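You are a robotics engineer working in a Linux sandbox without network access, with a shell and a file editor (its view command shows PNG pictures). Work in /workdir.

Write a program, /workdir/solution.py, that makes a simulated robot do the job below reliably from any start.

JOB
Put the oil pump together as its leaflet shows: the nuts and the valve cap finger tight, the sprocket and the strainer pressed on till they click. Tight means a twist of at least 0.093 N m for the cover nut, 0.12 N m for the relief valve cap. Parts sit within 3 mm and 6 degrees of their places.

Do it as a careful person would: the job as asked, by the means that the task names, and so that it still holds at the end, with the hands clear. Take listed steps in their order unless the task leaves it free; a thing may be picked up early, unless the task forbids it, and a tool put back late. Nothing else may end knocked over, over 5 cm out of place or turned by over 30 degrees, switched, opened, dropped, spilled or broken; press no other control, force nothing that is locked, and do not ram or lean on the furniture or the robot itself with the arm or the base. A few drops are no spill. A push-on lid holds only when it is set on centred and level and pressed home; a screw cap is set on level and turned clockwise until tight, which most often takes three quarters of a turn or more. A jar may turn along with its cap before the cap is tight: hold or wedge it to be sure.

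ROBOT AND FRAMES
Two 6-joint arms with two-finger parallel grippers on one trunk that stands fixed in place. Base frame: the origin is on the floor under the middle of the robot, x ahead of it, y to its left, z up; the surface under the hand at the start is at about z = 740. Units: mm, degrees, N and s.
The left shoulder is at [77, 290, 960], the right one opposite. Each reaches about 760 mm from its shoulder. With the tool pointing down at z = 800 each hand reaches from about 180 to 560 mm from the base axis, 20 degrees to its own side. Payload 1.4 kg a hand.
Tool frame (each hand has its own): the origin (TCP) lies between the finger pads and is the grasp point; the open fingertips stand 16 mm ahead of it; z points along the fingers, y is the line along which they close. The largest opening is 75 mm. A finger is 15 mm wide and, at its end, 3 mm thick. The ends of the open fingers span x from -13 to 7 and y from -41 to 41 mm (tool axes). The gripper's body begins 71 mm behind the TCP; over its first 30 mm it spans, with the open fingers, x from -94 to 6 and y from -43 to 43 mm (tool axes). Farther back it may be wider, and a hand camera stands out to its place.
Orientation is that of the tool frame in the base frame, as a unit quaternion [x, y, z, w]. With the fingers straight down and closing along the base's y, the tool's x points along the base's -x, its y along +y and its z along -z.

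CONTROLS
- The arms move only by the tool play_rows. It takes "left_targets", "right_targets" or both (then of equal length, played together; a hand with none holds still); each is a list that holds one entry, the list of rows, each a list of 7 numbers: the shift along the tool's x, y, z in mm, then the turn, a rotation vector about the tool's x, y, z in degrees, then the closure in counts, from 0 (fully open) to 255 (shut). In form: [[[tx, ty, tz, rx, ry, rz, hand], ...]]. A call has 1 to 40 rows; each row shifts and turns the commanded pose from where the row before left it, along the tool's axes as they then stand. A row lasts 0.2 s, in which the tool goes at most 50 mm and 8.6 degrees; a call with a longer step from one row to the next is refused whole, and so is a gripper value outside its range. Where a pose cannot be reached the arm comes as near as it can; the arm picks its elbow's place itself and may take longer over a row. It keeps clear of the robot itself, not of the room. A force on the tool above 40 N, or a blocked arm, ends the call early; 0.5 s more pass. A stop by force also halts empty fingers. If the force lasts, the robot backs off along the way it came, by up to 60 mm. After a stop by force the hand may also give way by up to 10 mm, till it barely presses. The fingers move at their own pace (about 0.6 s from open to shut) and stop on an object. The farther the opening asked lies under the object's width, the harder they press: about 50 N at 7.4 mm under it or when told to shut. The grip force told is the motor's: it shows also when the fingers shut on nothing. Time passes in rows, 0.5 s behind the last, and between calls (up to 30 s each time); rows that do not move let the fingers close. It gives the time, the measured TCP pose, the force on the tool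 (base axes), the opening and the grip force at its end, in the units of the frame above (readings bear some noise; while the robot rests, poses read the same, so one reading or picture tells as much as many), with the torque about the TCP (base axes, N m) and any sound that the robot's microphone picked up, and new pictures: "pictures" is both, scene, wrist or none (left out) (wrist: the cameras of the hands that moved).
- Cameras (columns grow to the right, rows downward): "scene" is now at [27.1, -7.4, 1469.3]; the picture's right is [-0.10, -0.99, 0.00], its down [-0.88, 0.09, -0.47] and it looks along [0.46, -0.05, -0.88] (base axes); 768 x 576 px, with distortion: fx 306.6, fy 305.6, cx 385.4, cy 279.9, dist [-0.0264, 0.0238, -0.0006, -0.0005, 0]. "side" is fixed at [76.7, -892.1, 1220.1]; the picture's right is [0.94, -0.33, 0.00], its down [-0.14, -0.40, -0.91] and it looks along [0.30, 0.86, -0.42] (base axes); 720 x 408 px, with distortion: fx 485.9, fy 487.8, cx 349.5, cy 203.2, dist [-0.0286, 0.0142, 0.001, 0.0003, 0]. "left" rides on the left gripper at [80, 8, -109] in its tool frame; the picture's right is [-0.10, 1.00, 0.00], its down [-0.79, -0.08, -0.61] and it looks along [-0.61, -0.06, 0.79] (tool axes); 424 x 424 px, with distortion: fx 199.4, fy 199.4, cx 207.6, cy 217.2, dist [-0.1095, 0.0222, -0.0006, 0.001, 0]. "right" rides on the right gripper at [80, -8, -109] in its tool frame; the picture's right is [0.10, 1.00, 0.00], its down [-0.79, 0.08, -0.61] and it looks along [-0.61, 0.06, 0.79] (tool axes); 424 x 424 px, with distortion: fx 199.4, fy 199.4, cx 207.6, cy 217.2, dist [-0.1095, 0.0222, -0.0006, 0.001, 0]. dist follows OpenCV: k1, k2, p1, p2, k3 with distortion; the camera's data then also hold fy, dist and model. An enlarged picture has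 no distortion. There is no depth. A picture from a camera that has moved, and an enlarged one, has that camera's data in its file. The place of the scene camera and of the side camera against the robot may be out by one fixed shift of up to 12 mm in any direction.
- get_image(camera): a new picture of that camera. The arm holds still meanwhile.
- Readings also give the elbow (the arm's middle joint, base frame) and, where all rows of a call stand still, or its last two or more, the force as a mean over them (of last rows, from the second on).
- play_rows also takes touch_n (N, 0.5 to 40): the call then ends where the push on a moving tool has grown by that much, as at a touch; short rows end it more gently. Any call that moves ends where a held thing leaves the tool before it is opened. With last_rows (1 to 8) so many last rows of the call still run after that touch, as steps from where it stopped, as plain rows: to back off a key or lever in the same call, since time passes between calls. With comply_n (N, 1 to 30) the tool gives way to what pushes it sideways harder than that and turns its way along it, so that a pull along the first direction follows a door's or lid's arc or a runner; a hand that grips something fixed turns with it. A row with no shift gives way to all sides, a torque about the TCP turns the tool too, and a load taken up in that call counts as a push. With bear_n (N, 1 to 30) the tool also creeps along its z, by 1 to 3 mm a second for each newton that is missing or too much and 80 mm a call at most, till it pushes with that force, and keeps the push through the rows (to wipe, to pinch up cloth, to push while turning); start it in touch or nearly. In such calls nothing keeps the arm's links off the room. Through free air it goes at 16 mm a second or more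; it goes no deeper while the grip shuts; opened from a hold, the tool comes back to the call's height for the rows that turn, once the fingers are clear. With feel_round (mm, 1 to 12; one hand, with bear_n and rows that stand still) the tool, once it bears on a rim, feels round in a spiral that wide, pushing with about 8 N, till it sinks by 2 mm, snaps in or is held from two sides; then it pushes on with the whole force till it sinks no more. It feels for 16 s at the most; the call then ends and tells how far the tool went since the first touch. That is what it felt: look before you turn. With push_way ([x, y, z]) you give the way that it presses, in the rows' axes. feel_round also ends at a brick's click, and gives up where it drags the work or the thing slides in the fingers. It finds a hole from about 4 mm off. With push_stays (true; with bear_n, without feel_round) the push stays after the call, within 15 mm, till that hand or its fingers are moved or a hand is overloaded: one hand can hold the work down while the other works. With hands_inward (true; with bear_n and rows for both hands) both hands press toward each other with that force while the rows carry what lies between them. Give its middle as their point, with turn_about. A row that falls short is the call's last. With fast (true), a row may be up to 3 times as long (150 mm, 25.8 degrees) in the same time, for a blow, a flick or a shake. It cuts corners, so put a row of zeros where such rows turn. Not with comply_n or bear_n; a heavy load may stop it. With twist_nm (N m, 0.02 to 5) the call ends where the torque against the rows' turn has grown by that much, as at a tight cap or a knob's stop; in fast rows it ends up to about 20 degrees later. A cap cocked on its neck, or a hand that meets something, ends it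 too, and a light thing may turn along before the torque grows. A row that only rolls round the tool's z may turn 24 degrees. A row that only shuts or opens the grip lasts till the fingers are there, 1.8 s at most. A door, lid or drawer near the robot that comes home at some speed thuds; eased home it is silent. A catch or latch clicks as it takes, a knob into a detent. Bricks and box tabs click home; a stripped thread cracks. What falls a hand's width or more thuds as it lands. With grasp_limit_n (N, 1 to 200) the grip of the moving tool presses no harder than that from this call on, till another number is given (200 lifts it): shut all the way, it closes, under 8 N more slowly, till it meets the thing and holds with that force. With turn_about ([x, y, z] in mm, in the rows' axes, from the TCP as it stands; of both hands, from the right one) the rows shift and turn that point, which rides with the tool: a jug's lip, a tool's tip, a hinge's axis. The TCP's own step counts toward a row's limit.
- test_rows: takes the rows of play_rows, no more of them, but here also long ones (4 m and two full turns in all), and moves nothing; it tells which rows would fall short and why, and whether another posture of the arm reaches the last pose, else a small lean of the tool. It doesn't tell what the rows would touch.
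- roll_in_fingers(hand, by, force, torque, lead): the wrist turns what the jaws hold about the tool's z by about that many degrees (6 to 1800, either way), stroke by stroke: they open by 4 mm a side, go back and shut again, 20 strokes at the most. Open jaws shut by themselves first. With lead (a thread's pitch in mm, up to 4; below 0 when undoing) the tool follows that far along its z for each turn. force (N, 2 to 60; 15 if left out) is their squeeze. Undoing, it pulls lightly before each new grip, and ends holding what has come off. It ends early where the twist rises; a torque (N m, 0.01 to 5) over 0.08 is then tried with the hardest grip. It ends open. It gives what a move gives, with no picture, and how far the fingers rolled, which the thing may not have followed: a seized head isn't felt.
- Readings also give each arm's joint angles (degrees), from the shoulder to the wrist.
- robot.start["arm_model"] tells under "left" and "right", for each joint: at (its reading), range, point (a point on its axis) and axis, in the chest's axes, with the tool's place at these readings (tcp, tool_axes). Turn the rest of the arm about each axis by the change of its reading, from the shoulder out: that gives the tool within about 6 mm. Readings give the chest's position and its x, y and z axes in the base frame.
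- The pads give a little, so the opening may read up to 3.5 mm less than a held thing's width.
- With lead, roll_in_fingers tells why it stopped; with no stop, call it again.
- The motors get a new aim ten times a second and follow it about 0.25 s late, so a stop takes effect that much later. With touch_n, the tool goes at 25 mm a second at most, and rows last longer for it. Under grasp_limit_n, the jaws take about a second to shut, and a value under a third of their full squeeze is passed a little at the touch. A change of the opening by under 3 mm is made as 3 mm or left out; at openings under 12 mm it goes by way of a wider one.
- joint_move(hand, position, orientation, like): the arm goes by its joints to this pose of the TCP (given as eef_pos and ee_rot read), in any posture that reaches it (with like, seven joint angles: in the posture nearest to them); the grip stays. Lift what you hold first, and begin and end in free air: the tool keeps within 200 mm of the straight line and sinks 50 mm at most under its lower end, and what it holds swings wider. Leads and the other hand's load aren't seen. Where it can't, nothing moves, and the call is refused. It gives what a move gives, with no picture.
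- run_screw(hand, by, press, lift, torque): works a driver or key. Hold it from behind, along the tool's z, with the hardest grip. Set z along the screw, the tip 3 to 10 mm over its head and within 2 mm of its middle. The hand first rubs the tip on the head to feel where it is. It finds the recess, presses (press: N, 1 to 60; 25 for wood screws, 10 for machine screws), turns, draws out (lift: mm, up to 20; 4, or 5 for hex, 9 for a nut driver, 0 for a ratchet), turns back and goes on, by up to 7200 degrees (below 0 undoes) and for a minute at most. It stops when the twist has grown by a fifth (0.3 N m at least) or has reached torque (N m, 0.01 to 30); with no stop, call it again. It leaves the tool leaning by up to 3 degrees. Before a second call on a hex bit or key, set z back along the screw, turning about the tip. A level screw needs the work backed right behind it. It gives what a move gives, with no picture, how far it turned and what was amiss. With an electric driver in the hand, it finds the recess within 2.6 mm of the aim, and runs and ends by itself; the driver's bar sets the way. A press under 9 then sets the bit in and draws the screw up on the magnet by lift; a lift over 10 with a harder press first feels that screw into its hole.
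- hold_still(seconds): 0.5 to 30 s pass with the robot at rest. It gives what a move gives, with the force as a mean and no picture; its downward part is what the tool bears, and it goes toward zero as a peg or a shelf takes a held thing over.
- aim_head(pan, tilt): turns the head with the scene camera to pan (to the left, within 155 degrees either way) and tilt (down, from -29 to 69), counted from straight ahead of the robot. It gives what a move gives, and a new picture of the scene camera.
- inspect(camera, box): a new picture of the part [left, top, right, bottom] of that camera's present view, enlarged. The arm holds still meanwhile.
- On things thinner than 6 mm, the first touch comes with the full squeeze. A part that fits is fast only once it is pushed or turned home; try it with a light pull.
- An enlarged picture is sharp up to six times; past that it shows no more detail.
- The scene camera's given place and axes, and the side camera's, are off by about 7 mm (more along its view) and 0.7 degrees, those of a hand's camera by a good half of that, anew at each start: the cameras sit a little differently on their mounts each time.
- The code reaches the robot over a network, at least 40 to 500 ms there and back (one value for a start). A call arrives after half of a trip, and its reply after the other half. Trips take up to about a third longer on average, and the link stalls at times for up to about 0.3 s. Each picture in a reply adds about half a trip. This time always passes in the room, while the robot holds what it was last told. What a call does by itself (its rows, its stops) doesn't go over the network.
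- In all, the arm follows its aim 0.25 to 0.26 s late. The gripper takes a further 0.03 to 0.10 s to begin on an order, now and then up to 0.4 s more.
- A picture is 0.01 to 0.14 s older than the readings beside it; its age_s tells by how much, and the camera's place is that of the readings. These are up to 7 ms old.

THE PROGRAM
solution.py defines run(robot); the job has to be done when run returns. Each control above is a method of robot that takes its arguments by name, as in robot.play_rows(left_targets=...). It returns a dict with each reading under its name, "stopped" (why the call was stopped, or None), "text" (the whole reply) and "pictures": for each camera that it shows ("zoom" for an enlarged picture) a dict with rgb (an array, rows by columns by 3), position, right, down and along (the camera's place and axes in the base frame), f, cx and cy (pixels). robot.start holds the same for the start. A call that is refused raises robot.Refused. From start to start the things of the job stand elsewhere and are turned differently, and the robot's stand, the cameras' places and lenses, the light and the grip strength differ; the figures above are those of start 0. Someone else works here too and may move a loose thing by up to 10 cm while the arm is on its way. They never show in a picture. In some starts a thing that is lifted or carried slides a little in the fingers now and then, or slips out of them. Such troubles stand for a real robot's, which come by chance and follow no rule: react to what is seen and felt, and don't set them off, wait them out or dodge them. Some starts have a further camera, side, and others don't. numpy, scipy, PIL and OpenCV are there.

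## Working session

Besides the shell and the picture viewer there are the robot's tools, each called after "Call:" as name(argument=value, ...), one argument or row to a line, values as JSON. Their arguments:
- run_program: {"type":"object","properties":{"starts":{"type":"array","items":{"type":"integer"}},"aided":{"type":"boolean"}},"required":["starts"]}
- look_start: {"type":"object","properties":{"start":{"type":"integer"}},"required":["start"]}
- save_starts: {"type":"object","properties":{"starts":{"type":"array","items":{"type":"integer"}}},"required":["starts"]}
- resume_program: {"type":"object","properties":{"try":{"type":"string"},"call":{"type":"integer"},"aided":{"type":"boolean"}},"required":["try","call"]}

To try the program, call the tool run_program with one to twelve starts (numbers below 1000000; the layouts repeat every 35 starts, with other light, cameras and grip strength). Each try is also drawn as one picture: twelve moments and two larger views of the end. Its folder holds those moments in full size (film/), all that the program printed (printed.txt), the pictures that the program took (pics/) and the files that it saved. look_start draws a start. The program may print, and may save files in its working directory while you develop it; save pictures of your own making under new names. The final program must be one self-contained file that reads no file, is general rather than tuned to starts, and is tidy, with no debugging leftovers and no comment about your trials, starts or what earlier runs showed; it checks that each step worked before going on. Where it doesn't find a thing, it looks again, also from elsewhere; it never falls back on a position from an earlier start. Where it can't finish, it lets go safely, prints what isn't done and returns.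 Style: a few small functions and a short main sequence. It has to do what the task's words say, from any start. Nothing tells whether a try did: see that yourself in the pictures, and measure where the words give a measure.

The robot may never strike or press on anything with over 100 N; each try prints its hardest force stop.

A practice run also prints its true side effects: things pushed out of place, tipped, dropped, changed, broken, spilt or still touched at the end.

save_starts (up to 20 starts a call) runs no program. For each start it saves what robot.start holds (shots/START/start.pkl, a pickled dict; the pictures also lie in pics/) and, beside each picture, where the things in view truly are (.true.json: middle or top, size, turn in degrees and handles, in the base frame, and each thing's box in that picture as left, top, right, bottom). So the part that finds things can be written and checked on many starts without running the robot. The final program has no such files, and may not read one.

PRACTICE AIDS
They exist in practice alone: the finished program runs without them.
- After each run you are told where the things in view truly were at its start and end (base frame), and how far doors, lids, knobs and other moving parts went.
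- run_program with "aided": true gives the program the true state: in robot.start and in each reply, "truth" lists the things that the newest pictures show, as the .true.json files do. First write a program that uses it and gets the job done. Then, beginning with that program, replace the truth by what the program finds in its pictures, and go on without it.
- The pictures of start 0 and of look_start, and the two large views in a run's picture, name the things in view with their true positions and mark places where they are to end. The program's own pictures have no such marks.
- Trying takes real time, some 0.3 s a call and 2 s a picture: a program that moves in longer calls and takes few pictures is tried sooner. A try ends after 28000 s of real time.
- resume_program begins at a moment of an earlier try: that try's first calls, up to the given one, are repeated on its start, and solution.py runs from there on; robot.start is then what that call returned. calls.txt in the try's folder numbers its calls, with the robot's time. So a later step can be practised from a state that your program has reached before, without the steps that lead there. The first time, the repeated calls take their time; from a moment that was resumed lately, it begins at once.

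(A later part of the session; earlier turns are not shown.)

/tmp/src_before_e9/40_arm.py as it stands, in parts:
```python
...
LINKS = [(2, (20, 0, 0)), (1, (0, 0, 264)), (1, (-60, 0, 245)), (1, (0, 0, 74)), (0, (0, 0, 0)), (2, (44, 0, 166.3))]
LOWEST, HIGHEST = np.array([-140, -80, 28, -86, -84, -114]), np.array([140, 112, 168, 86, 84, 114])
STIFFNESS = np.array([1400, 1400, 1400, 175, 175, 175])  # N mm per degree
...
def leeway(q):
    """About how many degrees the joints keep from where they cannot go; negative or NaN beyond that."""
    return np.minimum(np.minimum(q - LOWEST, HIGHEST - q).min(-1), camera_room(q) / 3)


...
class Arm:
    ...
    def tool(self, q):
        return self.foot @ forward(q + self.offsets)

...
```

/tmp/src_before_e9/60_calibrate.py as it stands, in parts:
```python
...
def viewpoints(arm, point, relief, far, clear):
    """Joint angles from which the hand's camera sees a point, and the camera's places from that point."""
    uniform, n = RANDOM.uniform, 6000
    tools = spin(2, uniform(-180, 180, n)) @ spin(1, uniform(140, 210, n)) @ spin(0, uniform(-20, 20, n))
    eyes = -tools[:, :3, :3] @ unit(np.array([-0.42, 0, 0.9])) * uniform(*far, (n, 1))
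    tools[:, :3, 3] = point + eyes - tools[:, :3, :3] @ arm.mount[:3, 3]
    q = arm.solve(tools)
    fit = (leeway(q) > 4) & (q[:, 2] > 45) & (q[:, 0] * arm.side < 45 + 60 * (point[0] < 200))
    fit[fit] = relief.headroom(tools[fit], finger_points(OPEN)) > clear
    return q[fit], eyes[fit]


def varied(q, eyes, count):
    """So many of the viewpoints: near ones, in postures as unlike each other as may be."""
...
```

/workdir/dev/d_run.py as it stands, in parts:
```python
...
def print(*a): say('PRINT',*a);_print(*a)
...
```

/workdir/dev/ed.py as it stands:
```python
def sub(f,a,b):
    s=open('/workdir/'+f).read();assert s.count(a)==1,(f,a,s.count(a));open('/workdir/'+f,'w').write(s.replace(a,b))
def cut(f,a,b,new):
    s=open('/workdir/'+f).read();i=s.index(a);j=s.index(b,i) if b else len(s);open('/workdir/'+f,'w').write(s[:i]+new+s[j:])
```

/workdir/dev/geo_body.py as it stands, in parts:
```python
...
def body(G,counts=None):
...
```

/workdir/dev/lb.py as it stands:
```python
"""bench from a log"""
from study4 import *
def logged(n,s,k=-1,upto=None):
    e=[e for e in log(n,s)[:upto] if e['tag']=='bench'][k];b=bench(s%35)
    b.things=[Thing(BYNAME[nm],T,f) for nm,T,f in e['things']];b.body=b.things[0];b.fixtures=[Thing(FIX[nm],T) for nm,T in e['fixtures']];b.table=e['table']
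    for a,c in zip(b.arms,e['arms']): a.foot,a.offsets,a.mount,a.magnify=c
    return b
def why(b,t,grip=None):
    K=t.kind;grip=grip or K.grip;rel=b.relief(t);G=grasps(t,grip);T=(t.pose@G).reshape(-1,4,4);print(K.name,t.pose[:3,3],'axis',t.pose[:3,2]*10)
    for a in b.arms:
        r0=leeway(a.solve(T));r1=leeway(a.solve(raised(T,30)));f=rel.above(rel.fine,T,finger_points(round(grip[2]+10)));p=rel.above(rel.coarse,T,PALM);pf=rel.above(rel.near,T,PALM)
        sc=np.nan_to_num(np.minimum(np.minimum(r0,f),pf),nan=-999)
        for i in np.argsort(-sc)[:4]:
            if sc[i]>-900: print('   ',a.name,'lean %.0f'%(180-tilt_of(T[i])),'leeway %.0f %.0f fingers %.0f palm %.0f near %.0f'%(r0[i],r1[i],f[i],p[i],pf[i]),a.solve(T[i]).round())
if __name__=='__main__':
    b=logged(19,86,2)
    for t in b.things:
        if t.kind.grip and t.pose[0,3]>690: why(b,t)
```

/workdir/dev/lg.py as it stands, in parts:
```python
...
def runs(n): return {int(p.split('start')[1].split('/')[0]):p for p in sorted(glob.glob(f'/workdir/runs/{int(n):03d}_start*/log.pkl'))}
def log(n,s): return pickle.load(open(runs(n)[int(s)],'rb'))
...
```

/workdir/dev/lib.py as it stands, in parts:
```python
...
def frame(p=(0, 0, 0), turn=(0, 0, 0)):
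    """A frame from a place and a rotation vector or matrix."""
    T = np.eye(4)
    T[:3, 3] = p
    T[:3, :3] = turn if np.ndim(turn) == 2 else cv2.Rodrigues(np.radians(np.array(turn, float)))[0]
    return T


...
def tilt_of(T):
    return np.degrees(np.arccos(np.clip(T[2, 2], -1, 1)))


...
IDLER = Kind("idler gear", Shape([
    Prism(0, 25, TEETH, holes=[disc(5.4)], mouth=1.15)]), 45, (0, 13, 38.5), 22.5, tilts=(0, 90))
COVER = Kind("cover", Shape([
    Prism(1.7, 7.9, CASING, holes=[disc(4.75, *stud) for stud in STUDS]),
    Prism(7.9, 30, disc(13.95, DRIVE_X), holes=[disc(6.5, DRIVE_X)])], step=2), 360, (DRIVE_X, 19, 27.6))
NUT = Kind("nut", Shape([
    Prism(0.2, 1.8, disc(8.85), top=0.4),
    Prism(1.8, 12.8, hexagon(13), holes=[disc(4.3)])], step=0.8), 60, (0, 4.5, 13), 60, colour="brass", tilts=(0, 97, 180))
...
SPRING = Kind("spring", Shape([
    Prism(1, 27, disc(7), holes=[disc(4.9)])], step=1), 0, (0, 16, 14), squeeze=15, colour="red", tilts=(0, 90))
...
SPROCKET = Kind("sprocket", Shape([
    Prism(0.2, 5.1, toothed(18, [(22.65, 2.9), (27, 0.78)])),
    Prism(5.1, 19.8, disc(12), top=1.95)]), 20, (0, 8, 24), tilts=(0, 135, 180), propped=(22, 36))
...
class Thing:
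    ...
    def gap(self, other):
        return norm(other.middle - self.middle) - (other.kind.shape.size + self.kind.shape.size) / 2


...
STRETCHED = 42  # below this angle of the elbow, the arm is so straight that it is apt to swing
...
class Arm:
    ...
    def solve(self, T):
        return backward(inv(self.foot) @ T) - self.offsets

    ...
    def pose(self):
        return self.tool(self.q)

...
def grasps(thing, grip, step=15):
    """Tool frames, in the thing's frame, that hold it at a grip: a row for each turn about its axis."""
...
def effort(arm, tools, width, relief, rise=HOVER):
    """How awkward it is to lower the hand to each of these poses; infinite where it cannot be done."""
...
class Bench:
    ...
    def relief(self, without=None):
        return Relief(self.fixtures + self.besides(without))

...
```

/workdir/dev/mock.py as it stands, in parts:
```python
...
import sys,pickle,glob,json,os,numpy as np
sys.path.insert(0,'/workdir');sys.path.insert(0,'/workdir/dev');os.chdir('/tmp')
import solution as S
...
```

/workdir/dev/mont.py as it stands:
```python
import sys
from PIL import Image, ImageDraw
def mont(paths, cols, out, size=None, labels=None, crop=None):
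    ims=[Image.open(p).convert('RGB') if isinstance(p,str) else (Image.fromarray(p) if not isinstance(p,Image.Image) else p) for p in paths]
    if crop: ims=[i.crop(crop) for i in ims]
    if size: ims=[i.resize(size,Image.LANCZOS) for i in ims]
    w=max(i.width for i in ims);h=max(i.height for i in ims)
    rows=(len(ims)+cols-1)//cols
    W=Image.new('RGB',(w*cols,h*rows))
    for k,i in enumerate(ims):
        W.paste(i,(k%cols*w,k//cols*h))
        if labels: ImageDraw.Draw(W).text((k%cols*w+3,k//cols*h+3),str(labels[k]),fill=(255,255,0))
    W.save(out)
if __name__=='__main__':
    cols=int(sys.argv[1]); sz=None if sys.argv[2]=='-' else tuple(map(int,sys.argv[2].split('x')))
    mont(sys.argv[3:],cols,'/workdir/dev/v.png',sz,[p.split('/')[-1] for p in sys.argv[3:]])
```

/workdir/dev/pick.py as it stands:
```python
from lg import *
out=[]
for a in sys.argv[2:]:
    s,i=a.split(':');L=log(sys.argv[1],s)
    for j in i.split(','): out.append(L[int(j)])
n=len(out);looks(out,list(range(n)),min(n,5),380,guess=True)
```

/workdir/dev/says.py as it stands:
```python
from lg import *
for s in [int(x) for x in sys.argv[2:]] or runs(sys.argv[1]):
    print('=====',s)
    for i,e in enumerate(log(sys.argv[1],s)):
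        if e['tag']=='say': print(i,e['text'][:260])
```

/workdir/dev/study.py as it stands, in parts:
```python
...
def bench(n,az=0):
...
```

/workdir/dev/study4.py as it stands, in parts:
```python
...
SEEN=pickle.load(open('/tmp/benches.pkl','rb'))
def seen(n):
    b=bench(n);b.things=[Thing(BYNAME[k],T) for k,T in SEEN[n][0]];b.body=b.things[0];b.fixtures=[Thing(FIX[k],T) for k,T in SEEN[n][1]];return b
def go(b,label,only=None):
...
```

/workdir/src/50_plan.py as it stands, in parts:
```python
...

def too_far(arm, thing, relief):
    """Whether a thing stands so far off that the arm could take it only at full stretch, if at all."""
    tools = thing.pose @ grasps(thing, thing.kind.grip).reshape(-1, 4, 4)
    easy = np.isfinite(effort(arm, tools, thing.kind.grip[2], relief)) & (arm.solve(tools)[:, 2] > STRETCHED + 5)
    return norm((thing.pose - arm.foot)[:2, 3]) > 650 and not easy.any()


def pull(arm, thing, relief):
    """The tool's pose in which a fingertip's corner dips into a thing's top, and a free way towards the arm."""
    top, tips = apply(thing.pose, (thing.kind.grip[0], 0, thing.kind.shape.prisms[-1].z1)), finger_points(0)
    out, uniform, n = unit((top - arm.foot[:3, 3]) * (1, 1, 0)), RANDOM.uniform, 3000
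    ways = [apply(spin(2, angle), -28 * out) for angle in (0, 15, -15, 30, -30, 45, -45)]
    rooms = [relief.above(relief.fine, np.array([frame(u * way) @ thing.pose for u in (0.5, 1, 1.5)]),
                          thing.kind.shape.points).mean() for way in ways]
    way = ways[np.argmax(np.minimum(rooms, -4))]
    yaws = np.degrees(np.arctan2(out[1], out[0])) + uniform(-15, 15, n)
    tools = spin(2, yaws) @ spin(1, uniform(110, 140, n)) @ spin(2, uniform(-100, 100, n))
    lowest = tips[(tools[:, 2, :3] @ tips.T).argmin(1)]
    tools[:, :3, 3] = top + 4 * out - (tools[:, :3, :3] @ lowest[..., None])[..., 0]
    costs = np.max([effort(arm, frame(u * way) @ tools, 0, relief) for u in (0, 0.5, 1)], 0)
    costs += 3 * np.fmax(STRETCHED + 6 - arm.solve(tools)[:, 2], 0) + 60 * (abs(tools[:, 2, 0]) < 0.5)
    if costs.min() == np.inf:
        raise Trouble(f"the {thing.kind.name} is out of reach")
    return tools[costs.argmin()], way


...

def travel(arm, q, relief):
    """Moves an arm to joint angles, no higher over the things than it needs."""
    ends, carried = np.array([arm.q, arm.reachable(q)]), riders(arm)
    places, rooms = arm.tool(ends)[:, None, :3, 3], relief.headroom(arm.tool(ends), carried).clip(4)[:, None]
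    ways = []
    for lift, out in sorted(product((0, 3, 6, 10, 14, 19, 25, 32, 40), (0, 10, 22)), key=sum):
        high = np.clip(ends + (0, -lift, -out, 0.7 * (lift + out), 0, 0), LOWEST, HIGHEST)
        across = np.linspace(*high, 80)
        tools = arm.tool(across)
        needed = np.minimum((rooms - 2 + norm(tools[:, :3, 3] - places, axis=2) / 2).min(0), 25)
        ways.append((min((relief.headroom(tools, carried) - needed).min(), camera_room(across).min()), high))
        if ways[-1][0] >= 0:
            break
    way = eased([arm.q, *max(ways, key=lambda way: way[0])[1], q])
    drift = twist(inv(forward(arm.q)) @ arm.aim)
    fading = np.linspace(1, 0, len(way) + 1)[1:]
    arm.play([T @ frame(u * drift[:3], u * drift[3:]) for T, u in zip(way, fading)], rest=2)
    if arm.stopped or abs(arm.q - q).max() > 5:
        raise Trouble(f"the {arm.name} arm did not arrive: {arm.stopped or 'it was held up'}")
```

```bash
cd /workdir/dev; export OPENBLAS_NUM_THREADS=1; cat > t.py <<'E'
from lb import *
import collections
H=collections.Counter()
for n in (27,28,29,32):
    for s in runs(n):
        for i,m in enumerate(log(n,s)):
            if m['tag']=='move':
                q=m['q'];side=1 if m['hand']=='left' else -1
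                if q[1]<-30: H[(n,s,'sh',[b for b in m['by'] if b not in('play','travel','move','ease')][-1],int(q[1]//5*5),int(q[0]*side//20*20))]+=1
                if q[0]*side<-66: H[(n,s,'yaw',[b for b in m['by'] if b not in('play','travel','move','ease')][-1],int(q[0]*side//5*5))]+=1
for k,v in H.items(): print(k,v)
E
python3 t.py | head -70; python3 says.py 32 458 | grep "cal \|PRINT"; python3 says.py 32 466 471 | grep -B6 "PRINT Att" | cut -c1-200
```

```text
(28, 143, 'sh', 'calibrate', -45, 20) 1
(28, 143, 'yaw', 'calibrate', -70) 2
(28, 143, 'yaw', 'calibrate', -75) 1
(28, 143, 'yaw', 'overlook', -70) 2
(28, 143, 'yaw', 'open_to', -70) 3
(28, 153, 'yaw', 'calibrate', -70) 3
(28, 160, 'sh', 'calibrate', -45, -40) 1
(28, 166, 'yaw', 'calibrate', -70) 2
(28, 166, 'yaw', 'calibrate', -75) 1
(28, 166, 'yaw', 'overlook', -85) 2
(28, 166, 'sh', 'overlook', -35, 40) 1
(28, 166, 'sh', 'clear_hands', -35, 40) 1
(28, 166, 'sh', 'open_to', -35, 40) 1
(28, 166, 'sh', 'slide', -35, 40) 1
(28, 191, 'sh', 'calibrate', -35, -20) 1
(28, 226, 'sh', 'calibrate', -40, -40) 1
(28, 261, 'sh', 'calibrate', -40, -40) 1
(29, 166, 'yaw', 'calibrate', -70) 2
(29, 166, 'yaw', 'calibrate', -75) 1
(29, 166, 'sh', 'calibrate', -35, 0) 1
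(29, 166, 'sh', 'calibrate', -35, -40) 1
(29, 166, 'sh', 'calibrate', -35, 20) 1
(29, 191, 'sh', 'calibrate', -35, -20) 1
(29, 201, 'yaw', 'calibrate', -80) 1
(29, 201, 'yaw', 'calibrate', -70) 1
(29, 201, 'yaw', 'overlook', -80) 1
(29, 201, 'yaw', 'overlook', -70) 1
(29, 226, 'sh', 'calibrate', -40, -40) 1
(29, 261, 'sh', 'calibrate', -40, -40) 1
(29, 296, 'sh', 'calibrate', -35, -40) 1
(29, 296, 'sh', 'overlook', -40, 60) 2
(29, 296, 'sh', 'overlook', -40, 40) 2
(32, 456, 'yaw', 'overlook', -75) 1
(32, 456, 'yaw', 'open_to', -75) 1
(32, 458, 'sh', 'calibrate', -50, 20) 3
(32, 458, 'sh', 'clear_hands', -50, 20) 1
(32, 458, 'sh', 'open_to', -50, 20) 1
(32, 458, 'sh', 'slide', -45, 20) 1
(32, 458, 'sh', 'calibrate', -35, -20) 1
(32, 458, 'sh', 'calibrate', -40, -40) 2
(32, 458, 'sh', 'clear_hands', -40, -40) 1
(32, 458, 'sh', 'open_to', -40, -40) 1
(32, 458, 'sh', 'slide', -40, -40) 4
(32, 458, 'sh', 'calibrate', -40, -20) 2
(32, 458, 'sh', 'clear_hands', -40, -20) 1
(32, 458, 'sh', 'open_to', -40, -20) 1
(32, 458, 'sh', 'slide', -40, -20) 1
(32, 458, 'sh', 'calibrate', -45, -40) 1
(32, 458, 'yaw', 'calibrate', -75) 2
(32, 458, 'yaw', 'calibrate', -70) 1
(32, 458, 'yaw', 'overlook', -70) 1
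(32, 458, 'yaw', 'overlook', -75) 1
(32, 458, 'yaw', 'hover', -70) 1
(32, 461, 'yaw', 'overlook', -75) 1
(32, 461, 'yaw', 'open_to', -75) 2
(32, 461, 'yaw', 'overlook', -80) 2
(32, 463, 'yaw', 'calibrate', -75) 1
(32, 463, 'sh', 'calibrate', -35, -60) 1
(32, 463, 'sh', 'calibrate', -40, -40) 1
(32, 463, 'yaw', 'overlook', -80) 1
(32, 464, 'yaw', 'calibrate', -70) 2
(32, 464, 'sh', 'calibrate', -40, -40) 1
(32, 464, 'sh', 'calibrate', -50, -20) 1
(32, 464, 'yaw', 'overlook', -75) 1
(32, 464, 'yaw', 'open_to', -75) 1
(32, 464, 'yaw', 'hover', -70) 1
(32, 464, 'yaw', 'slide', -70) 5
(32, 464, 'yaw', 'release', -70) 1
(32, 464, 'yaw', 'open_to', -70) 1
(32, 471, 'sh', 'calibrate', -35, -40) 1
17 left cal [0.] foot [-7.9 11.7 -0.7] off [-0.3 -1.4  0.5 -2.3  0.4  1.1] mag 1.0028
18 PRINT Attempt 1 at the drive gear: the left arm did not arrive: it was held up.
46 left cal [0.5 1.5 1.1 1.  1.  0.5] foot [-11.   13.4  -1.7] off [-0.5  0.4 -0.2 -2.8  0.6  1. ] mag 1.0025
47 PRINT Attempt 2 at the drive gear: the left arm did not arrive: it was held up.
78 left cal [1.2 0.7 1.3 1.7 1.7 0.9] foot [-11.   12.7   1.6] off [-0.4  0.2  0.4 -3.4  0.5  0.9] mag 1.0001
79 PRINT Attempt 3 at the drive gear: the left arm did not arrive: it was held up.
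109 left cal [1.8 1.1 2.1 1.5 1.4 0.3 0.4 0.9] foot [-10.8  13.6  -3. ] off [-0.5  0.2 -0.5 -2.4  0.6  0.9] mag 0.9952
129 right cal [1.4 0.4 0.7 1.8 0.5 0.3 1.5 0.7] foot [5.7 9.8 0.1] off [ 0.   1.1  0.   1.7  0.7 -0.5] mag 1.0012
186 PRINT Attempt 1 at the idler gear: the idler gear is not where it was.
1228 PRINT The oil pump is assembled.
189   fed [0.4 3.1 0.7]: at [19.9 -0.7 44.1] tilt 1.7 yaw -94 F [5.9, -1.9, 0.9] Mz 0.0 w 38.6 lag 2.2  
195   seen 0.66 high -1.9 [ 16.4  -0.2  24.4   0.2  -1.  -95.8]
196 >> cover t 379.1
200   recognised cover 1.74 [383.3 169.2 740.1] tilt 0 low 741.8
201   moved by [-2.6  0.5  0.2] True
203 plan cover left final=True grip 19 tilt 0>0 cost 5.0 lean 31>31 q [-25.  22. 135.  -7.  -0.   2.] [-29.  51.  69.  30.  -0.   2.] 0.0s
213 PRINT Attempt 1 at the cover: the cover is not seen in the hand.
--
187   recognised idler gear 1.00 [682.4  70.7 739.3] tilt 0 low 739.3
188   moved by [-0.3  1.4 -0.4] True
205   recognised idler gear 1.09 [665.6  71.8 739.1] tilt 0 low 739.1
206   moved by [-3.7  3.3 -0.8] True
223   recognised idler gear 1.10 [651.8  72.1 739.4] tilt 0 low 739.4
224   moved by [-3.   0.7 -0.9] True
226 PRINT Attempt 1 at the idler gear: no way was found to bring the idler gear to its place.
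```

```bash
cd /workdir/dev; export OPENBLAS_NUM_THREADS=1; python3 lg.py t 32 466 203 214 | cut -c1-200; cat > t.py <<'E'
from lb import *
b=logged(32,471,-1,226);t=[t for t in b.things if t.kind is IDLER][0];why(b,t);print([ (x.kind.name,x.pose[:2,3]) for x in b.things if x.gap(t)<60])
P=t.pose.copy();a=b.arms[0]
for k in range(0,80,12):
    t.pose=frame((-k,0,0))@P;rel=b.relief(t);tools=t.pose@grasps(t,t.kind.grip).reshape(-1,4,4);print(k,[(round(norm((t.pose-a.foot)[:2,3])),effort(a,tools,38.5,rel).min().round()) for a in b.arms])
E
python3 t.py; python3 pick.py 32 466:207,212
```

```text
203 plan cover left final=True grip 19 tilt 0>0 cost 5.0 lean 31>31 q [-25.  22. 135.  -7.  -0.   2.] [-29.  51.  69.  30.  -0.   2.] 0.0s
204 l fetch/take/open_to [410.4 168.9 849.1] F [-0.6  0.   0.1] Mz 0.0 w 37.7  
205 l hover/move/travel [384.9 154.4 797.6] F [-0.8  0.5  1. ] Mz -0.03 w 37.7  
206 LOOK spot [('pump cover', 0.76, '[ 2.2 -0.4 -0.3  0.   0.1 -0.3]')]
207 l approach/slide/slide [386.5 152.1 785.4] err [-0.3 -0.8  0.7] F [-1.3  1.2 -0.2] Mz -0.03 w 37.7  
208 l approach/slide/slide [387.  152.2 776.1] err [ 0.2 -0.7  1.4] F [-0.3  0.4  0.9] Mz -0.01 w 37.7  
209 l approach/slide/slide [386.9 152.5 766.2] err [ 0.1 -0.3 -0.5] F [-1.  -0.4  0.3] Mz -0.01 w 37.7  
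210 l take/clasp/open_to [387.1 153.  766. ] F [0.9 0.2 0.7] Mz -0.04 w 26.7  
211 l rise/slide/slide [384.3 154.4 791.6] err [-2.8  1.4 -4.4] F [ 0.7  0.2 -2.5] Mz -0.02 w 0.0 stopped in row 6 (left hand): the held thing left the tool; the commanded pose is now the  
212 LOOK regard [('pump cover', 0.16, '[-1.   1.  -2.6 -0.2  0.1  0.1]'), ('pump cover', 0.15, '[ 1.9 -0.3 -6.2  7.5 14.7 -0.4]')]
213 PRINT Attempt 1 at the cover: the cover is not seen in the hand.
idler gear [651.8  72.1 739.4] axis [ 0. -0. 10.]
    left lean 46 leeway 24 23 fingers -4 palm 21 near 28 [-16.  70.  52.  23.  22.  21.]
    left lean 52 leeway 35 35 fingers -4 palm 5 near 13 [-15.  67.  63.   9.  25.  20.]
    left lean 58 leeway 43 44 fingers -4 palm -10 near -2 [-14.  65.  71.  -4.  28.  17.]
    left lean 52 leeway -4 -8 fingers 3 palm -5 near -5 [-12.  85.  24.  44.  42.  43.]
    right lean 52 leeway 15 14 fingers -1 palm 13 near 13 [33. 77. 43.  8. -7. -9.]
    right lean 58 leeway 28 28 fingers -1 palm -2 near -2 [33. 73. 56. -7. -8. -8.]
    right lean 58 leeway 8 9 fingers 12 palm -2 near -2 [ 28.  81.  36.  10. -30. -25.]
    right lean 58 leeway 26 26 fingers -6 palm -2 near -2 [38. 73. 54. -5. 16.  7.]
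[('gear board', array([664.1, 204.5])), ('idler gear', array([651.8,  72.1]))]
0 [(643, np.float64(inf)), (688, np.float64(inf))]
12 [(631, np.float64(13.0)), (678, np.float64(inf))]
24 [(620, np.float64(9.0)), (668, np.float64(8.0))]
36 [(609, np.float64(3.0)), (658, np.float64(6.0))]
48 [(598, np.float64(3.0)), (648, np.float64(5.0))]
60 [(587, np.float64(3.0)), (638, np.float64(4.0))]
72 [(576, np.float64(2.0)), (629, np.float64(4.0))]Traceback (most recent call last):
  File "/workdir/dev/pick.py", line 6, in <module>
    n=len(out);looks(out,list(range(n)),min(n,5),380,guess=True)
               ~~~~~^^^^^^^^^^^^^^^^^^^^^^^^^^^^^^^^^^^^^^^^^^^^
  File "/workdir/dev/lg.py", line 22, in looks
    mont([overlay(L[i],size,**k) for i in idx],cols,'/workdir/dev/v.png',None,[f"{i} {L[i]['by'][-1]} "+' '.join(f"{f[2]:.2f}" for f in L[i]['fits']) for i in idx])
          ~~~~~~~^^^^^^^^^^^^^^^
  File "/workdir/dev/lg.py", line 14, in overlay
    v=view(e);k=size/v.rgb.shape[1];im=cv2.resize(v.rgb,None,fx=k,fy=k,interpolation=cv2.INTER_CUBIC)
  File "/workdir/dev/lg.py", line 11, in view
    C=e['camera'];v=View(dict(rgb=cv2.imdecode(e['jpg'],1),right=C[:3,0],down=C[:3,1],along=C[:3,2],position=C[:3,3],f=e['focal'][0],fy=e['focal'][1],cx=e['centre'][0],cy=e['centre'][1]),C)
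      ~^^^^^^^^^^
KeyError: 'camera'
```

```bash
cd /workdir/dev; export OPENBLAS_NUM_THREADS=1; python3 - <<'E'
from ed import *
sub('src/50_plan.py','> 650 and not easy.any()','> 615 and not easy.any()')
sub('src/40_arm.py','np.array([-140, -80, 28, -86, -84, -114])','np.array([-140, -36, 28, -86, -84, -114])')
sub('src/60_calibrate.py','''    fit = (leeway(q) > 4) & (q[:, 2] > 45) & (q[:, 0] * arm.side < 45 + 60 * (point[0] < 200))
''','''    outward = q[:, 0] * arm.side
    fit = (leeway(q) > 4) & (q[:, 2] > 45) & (outward > -73) & (outward < 45 + 60 * (point[0] < 200))
''')
sub('src/60_calibrate.py','''        travel(arm, q, relief)
        if pads is None:''','''        with suppress(Trouble):  # a posture that it gets to instead serves as well
            travel(arm, q, relief)
        if pads is None:''')
E
python3 build.py lib; cat > t.py <<'E'
from study4 import *
out=[]
for l in range(35):
    b=seen(l);rel=b.relief();row=[]
    for a in b.arms:
        q,e=viewpoints(a,b.body.middle,rel,(240,420),60);ah=a.tool(q)[:,0,3]>200;Q=np.array(varied(q[ah],e[ah],8));row.append((int(ah.sum()),Q.std(0).round().astype(int).tolist()))
    if min(r[0] for r in row)<330: print(l,b.body.pose[:2,3].round(),row)
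    for t in b.things:
        if t.kind in (IDLER,COVER,NUT,SPROCKET) and tilt_of(t.pose)<5 and all(too_far(a,t,b.relief(t)) for a in b.arms): print('drag',l,t.kind.name)
E
python3 t.py; cat > t.py <<'E'
from study4 import *
for l in range(35): go(seen(l),l)
E
python3 t.py > /tmp/plans_after2.txt; diff /tmp/plans_after.txt /tmp/plans_after2.txt
```

```text
Traceback (most recent call last):
  File "/workdir/dev/t.py", line 4, in <module>
    b=seen(l);rel=b.relief();row=[]
  File "/workdir/dev/study4.py", line 5, in seen
    b=bench(n);b.things=[Thing(BYNAME[k],T) for k,T in SEEN[n][0]];b.body=b.things[0];b.fixtures=[Thing(FIX[k],T) for k,T in SEEN[n][1]];return b
                                                       ~~~~^^^
KeyError: 3
Traceback (most recent call last):
  File "/workdir/dev/t.py", line 2, in <module>
    for l in range(35): go(seen(l),l)
                           ~~~~^^^
  File "/workdir/dev/study4.py", line 5, in seen
    b=bench(n);b.things=[Thing(BYNAME[k],T) for k,T in SEEN[n][0]];b.body=b.things[0];b.fixtures=[Thing(FIX[k],T) for k,T in SEEN[n][1]];return b
                                                       ~~~~^^^
KeyError: 3
```

```bash
cd /workdir/dev; export OPENBLAS_NUM_THREADS=1; rm -rf /tmp/old; mkdir /tmp/old; cp *.py *.pkl /tmp/old/; cat /tmp/src_before_e9/[0-8]*.py > /tmp/old/lib.py; sed -i "s#/workdir/dev'#/tmp/old'#" /tmp/old/*.py
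(cd /tmp/old; python3 study4.py a > /tmp/plans_before.txt 2>&1) & python3 study4.py a > /tmp/plans_after.txt 2>&1; wait; wc -l /tmp/plans_*.txt; diff /tmp/plans_before.txt /tmp/plans_after.txt | cut -c1-200
cat > t.py <<'E'
from study4 import *
for l in range(35):
    b=seen(l) if l in SEEN else bench(l);rel=b.relief();row=[]
    for a in b.arms:
        q,e=viewpoints(a,b.body.middle,rel,(240,420),60);ah=a.tool(q)[:,0,3]>200;Q=np.array(varied(q[ah],e[ah],8));row.append((int(ah.sum()),Q.std(0).round().astype(int).tolist()))
    if min(r[0] for r in row)<330: print(l,b.body.pose[:2,3].round(),row)
    for t in b.things:
        if t.kind in (IDLER,COVER,NUT,SPROCKET) and tilt_of(t.pose)<5 and all(too_far(a,t,b.relief(t)) for a in b.arms): print('drag',l,t.kind.name)
E
python3 t.py
```

```text
  35 /tmp/plans_after.txt
   3 /tmp/plans_after2.txt
  35 /tmp/plans_before.txt
  73 total
3c3
< 2s [557.  30.] <driv108>108 g15 r0 58><driv108>108 g65 r0 24>15 6 15 7/60 <nut0>0 g4.5 r0 15>6/60 14/120 5 5 5/120 5 8
---
> 2s [557.  30.] <driv108>108 g15 r0 58><driv108>108 g65 r0 24>15 8 15 7/60 <nut0>0 g4.5 r0 15>6/60 14/120 5 5 5/120 5 8
11c11
< 10s [542. -70.] 9 8 5 7/60 5/120 1/180 11 8 13/60 7 7
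---
> 10s [542. -70.] 9 9 5 7/60 5/120 1/180 11 8 13/60 7 7
32c32
< 31s [ 293. -128.] 2 2 2 5/180 3/180 1/180 1 15 <valv47>46 g11.5 r11 22>5/180 2 7
---
> 31s [ 293. -128.] 2 2 2 <spri95>90 g16 r0 7>1/180 3/180 1/180 1 <spri90>90 g16 r0 18>9 <valv47>46 g11.5 r11 22>5/180 2 7
3 [288. 322.] [(1279, [27, 18, 17, 12, 18, 89]), (118, [5, 13, 21, 14, 11, 30])]
drag 16 nut
drag 16 idler gear
26 [ 354. -315.] [(163, [7, 13, 20, 12, 14, 29]), (1681, [29, 17, 21, 17, 25, 91])]
```

```bash
cd /workdir/dev; export OPENBLAS_NUM_THREADS=1; sed -n '17p' /tmp/plans_after.txt; cat > t.py <<'E'
from lb import *
def best(b,t):
    rel=b.relief(t);tools=t.pose@grasps(t,t.kind.grip).reshape(-1,4,4);r=[]
    for a in b.arms:
        c=effort(a,tools,t.kind.grip[2],rel);ok=np.isfinite(c);r.append((a.name,round(norm((t.pose-a.foot)[:2,3])),int(ok.sum()),round(float(a.solve(tools)[ok,2].max())) if ok.any() else 0,float(c.min().round())))
    return r
L=log(32,471);i=[i for i,e in enumerate(L) if e['tag']=='say' and e['text'].startswith('>> nut')][0]
b=logged(32,471,-1,i+6)
for t in b.things:
    if t.kind is NUT: print(t.pose[:2,3],best(b,t),[too_far(a,t,b.relief(t)) for a in b.arms])
print([e['text'][:150] for e in L if e['tag']=='say' and e['text'].startswith('plan nut')])
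b=seen(31);sp=[t for t in b.things if t.kind is SPRING][0];print('spring',sp.middle,sp.pose[:3,2]*10)
for t in b.things:
    if t.kind is NUT and t.gap(sp)<30: print(t.middle,'gap',t.gap(sp),best(b,t));why(b,t);print([(x.kind.name,x.middle) for x in b.things if x.gap(t)<30])
E
python3 t.py
```

```text
16s [ 518. -150.] 3 49 10 13/120 1/180 59/180 5 45 7/60 2 10
[657.7 -69.9] [('left', 710, 0, 0, inf), ('right', 626, 5, 66, 4.0)] [True, False]
[ 508.8 -311.7] [('left', 763, 0, 0, inf), ('right', 431, 98, 134, 0.0)] [True, np.False_]
[ 748.6 -297.7] [('left', 918, 0, 0, inf), ('right', 671, 1, 41, 40.0)] [True, True]
['plan nut right final=True grip 4.5 tilt 0>0 cost 3.1 lean 24>24 q [  3.  40. 104.  18.  17.  37.] [ 14.  52.  65.  45. -15. -43.] 0.0s', 'plan nut right final=True grip 4.5 tilt 0>0 cost 12.5 lean 42>42 q [26. 67. 58. 14. 14. 12.] [ 14.  32. 104.  21. -35. -58.] 0.0s', 'plan nut right final=True grip 4.5 tilt 0>0 cost 13.5 lean 46>46 q [ 2. 69. 56.  8.  1. -3.] [ 11.  19. 130. -13. -17. -21.] 0.0s']
spring [ 399.9 -150.8  746.8] [ 2.6  9.6 -0.8]
[ 406.1 -131.8  746.6] gap -5.525286478207182 [('left', 553, 0, 0, inf), ('right', 385, 0, 0, inf)]
nut [ 406.1 -131.8  740.1] axis [ 0. -0. 10.]
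    left lean 16 leeway 10 10 fingers 5 palm 53 near 53 [ -42.   74.   41.   61.   16. -104.]
    left lean 24 leeway 12 12 fingers 5 palm 38 near 38 [ -40.   73.   47.   56.   24. -102.]
    left lean 31 leeway 13 13 fingers 5 palm 24 near 24 [ -38.   73.   49.   52.   31. -101.]
    left lean 37 leeway 14 14 fingers 5 palm 11 near 11 [ -37.   74.   51.   49.   37. -100.]
    right lean 0 leeway 43 38 fingers 5 palm 67 near 67 [ 28.  48.  89.  43.  -0. -18.]
    right lean 8 leeway 33 28 fingers 5 palm 68 near 68 [ 31.  53.  80.  53.   4. -30.]
    right lean 16 leeway 21 16 fingers 5 palm 53 near 53 [ 32.  61.  67.  65.   8. -28.]
    right lean 24 leeway 7 3 fingers 5 palm 38 near 38 [ 34.  71.  52.  79.  11. -25.]
[('pump body', array([ 292.6, -127.5,  776.5])), ('nut', array([ 406.1, -131.8,  746.6])), ('spring', array([ 399.9, -150.8,  746.8]))]
```

```bash
cd /workdir/dev; export OPENBLAS_NUM_THREADS=1; python3 - <<'E'
from ed import *
cut('src/50_plan.py','def too_far','def pull','''def too_far(arm, thing, relief):
    """Whether a thing stands so far off that the arm could take it only at full stretch, if at all.
    The idler, which is wide and slides well, is allowed less stretch than the others."""
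    distance, elbow = (615, STRETCHED + 5) if thing.kind is IDLER else (650, STRETCHED - 4)
    tools = thing.pose @ grasps(thing, thing.kind.grip).reshape(-1, 4, 4)
    easy = np.isfinite(effort(arm, tools, thing.kind.grip[2], relief)) & (arm.solve(tools)[:, 2] > elbow)
    return norm((thing.pose - arm.foot)[:2, 3]) > distance and not easy.any()


''')
sub('src/60_calibrate.py','outward > -73','outward > -76')
E
python3 build.py d_log.py d_run.py; (timeout 550 python3 mock.py 3 2>&1 | tail -4 | cut -c1-200) & (timeout 550 python3 mock.py 31 2>&1 | tail -4 | cut -c1-200); wait
```

```text
FileNotFoundError: [Errno 2] No such file or directory: '/tmp/tiles3.pkl'

MB 144 cpu 0 calls 6 looks 0
start 3 time 11 looks 0
Attempt 1 at the valve cap: the valve cap is not home.
The oil pump is assembled.
MB 293 cpu 132 calls 1008 looks 276
start 31 time 2748 looks 276
```

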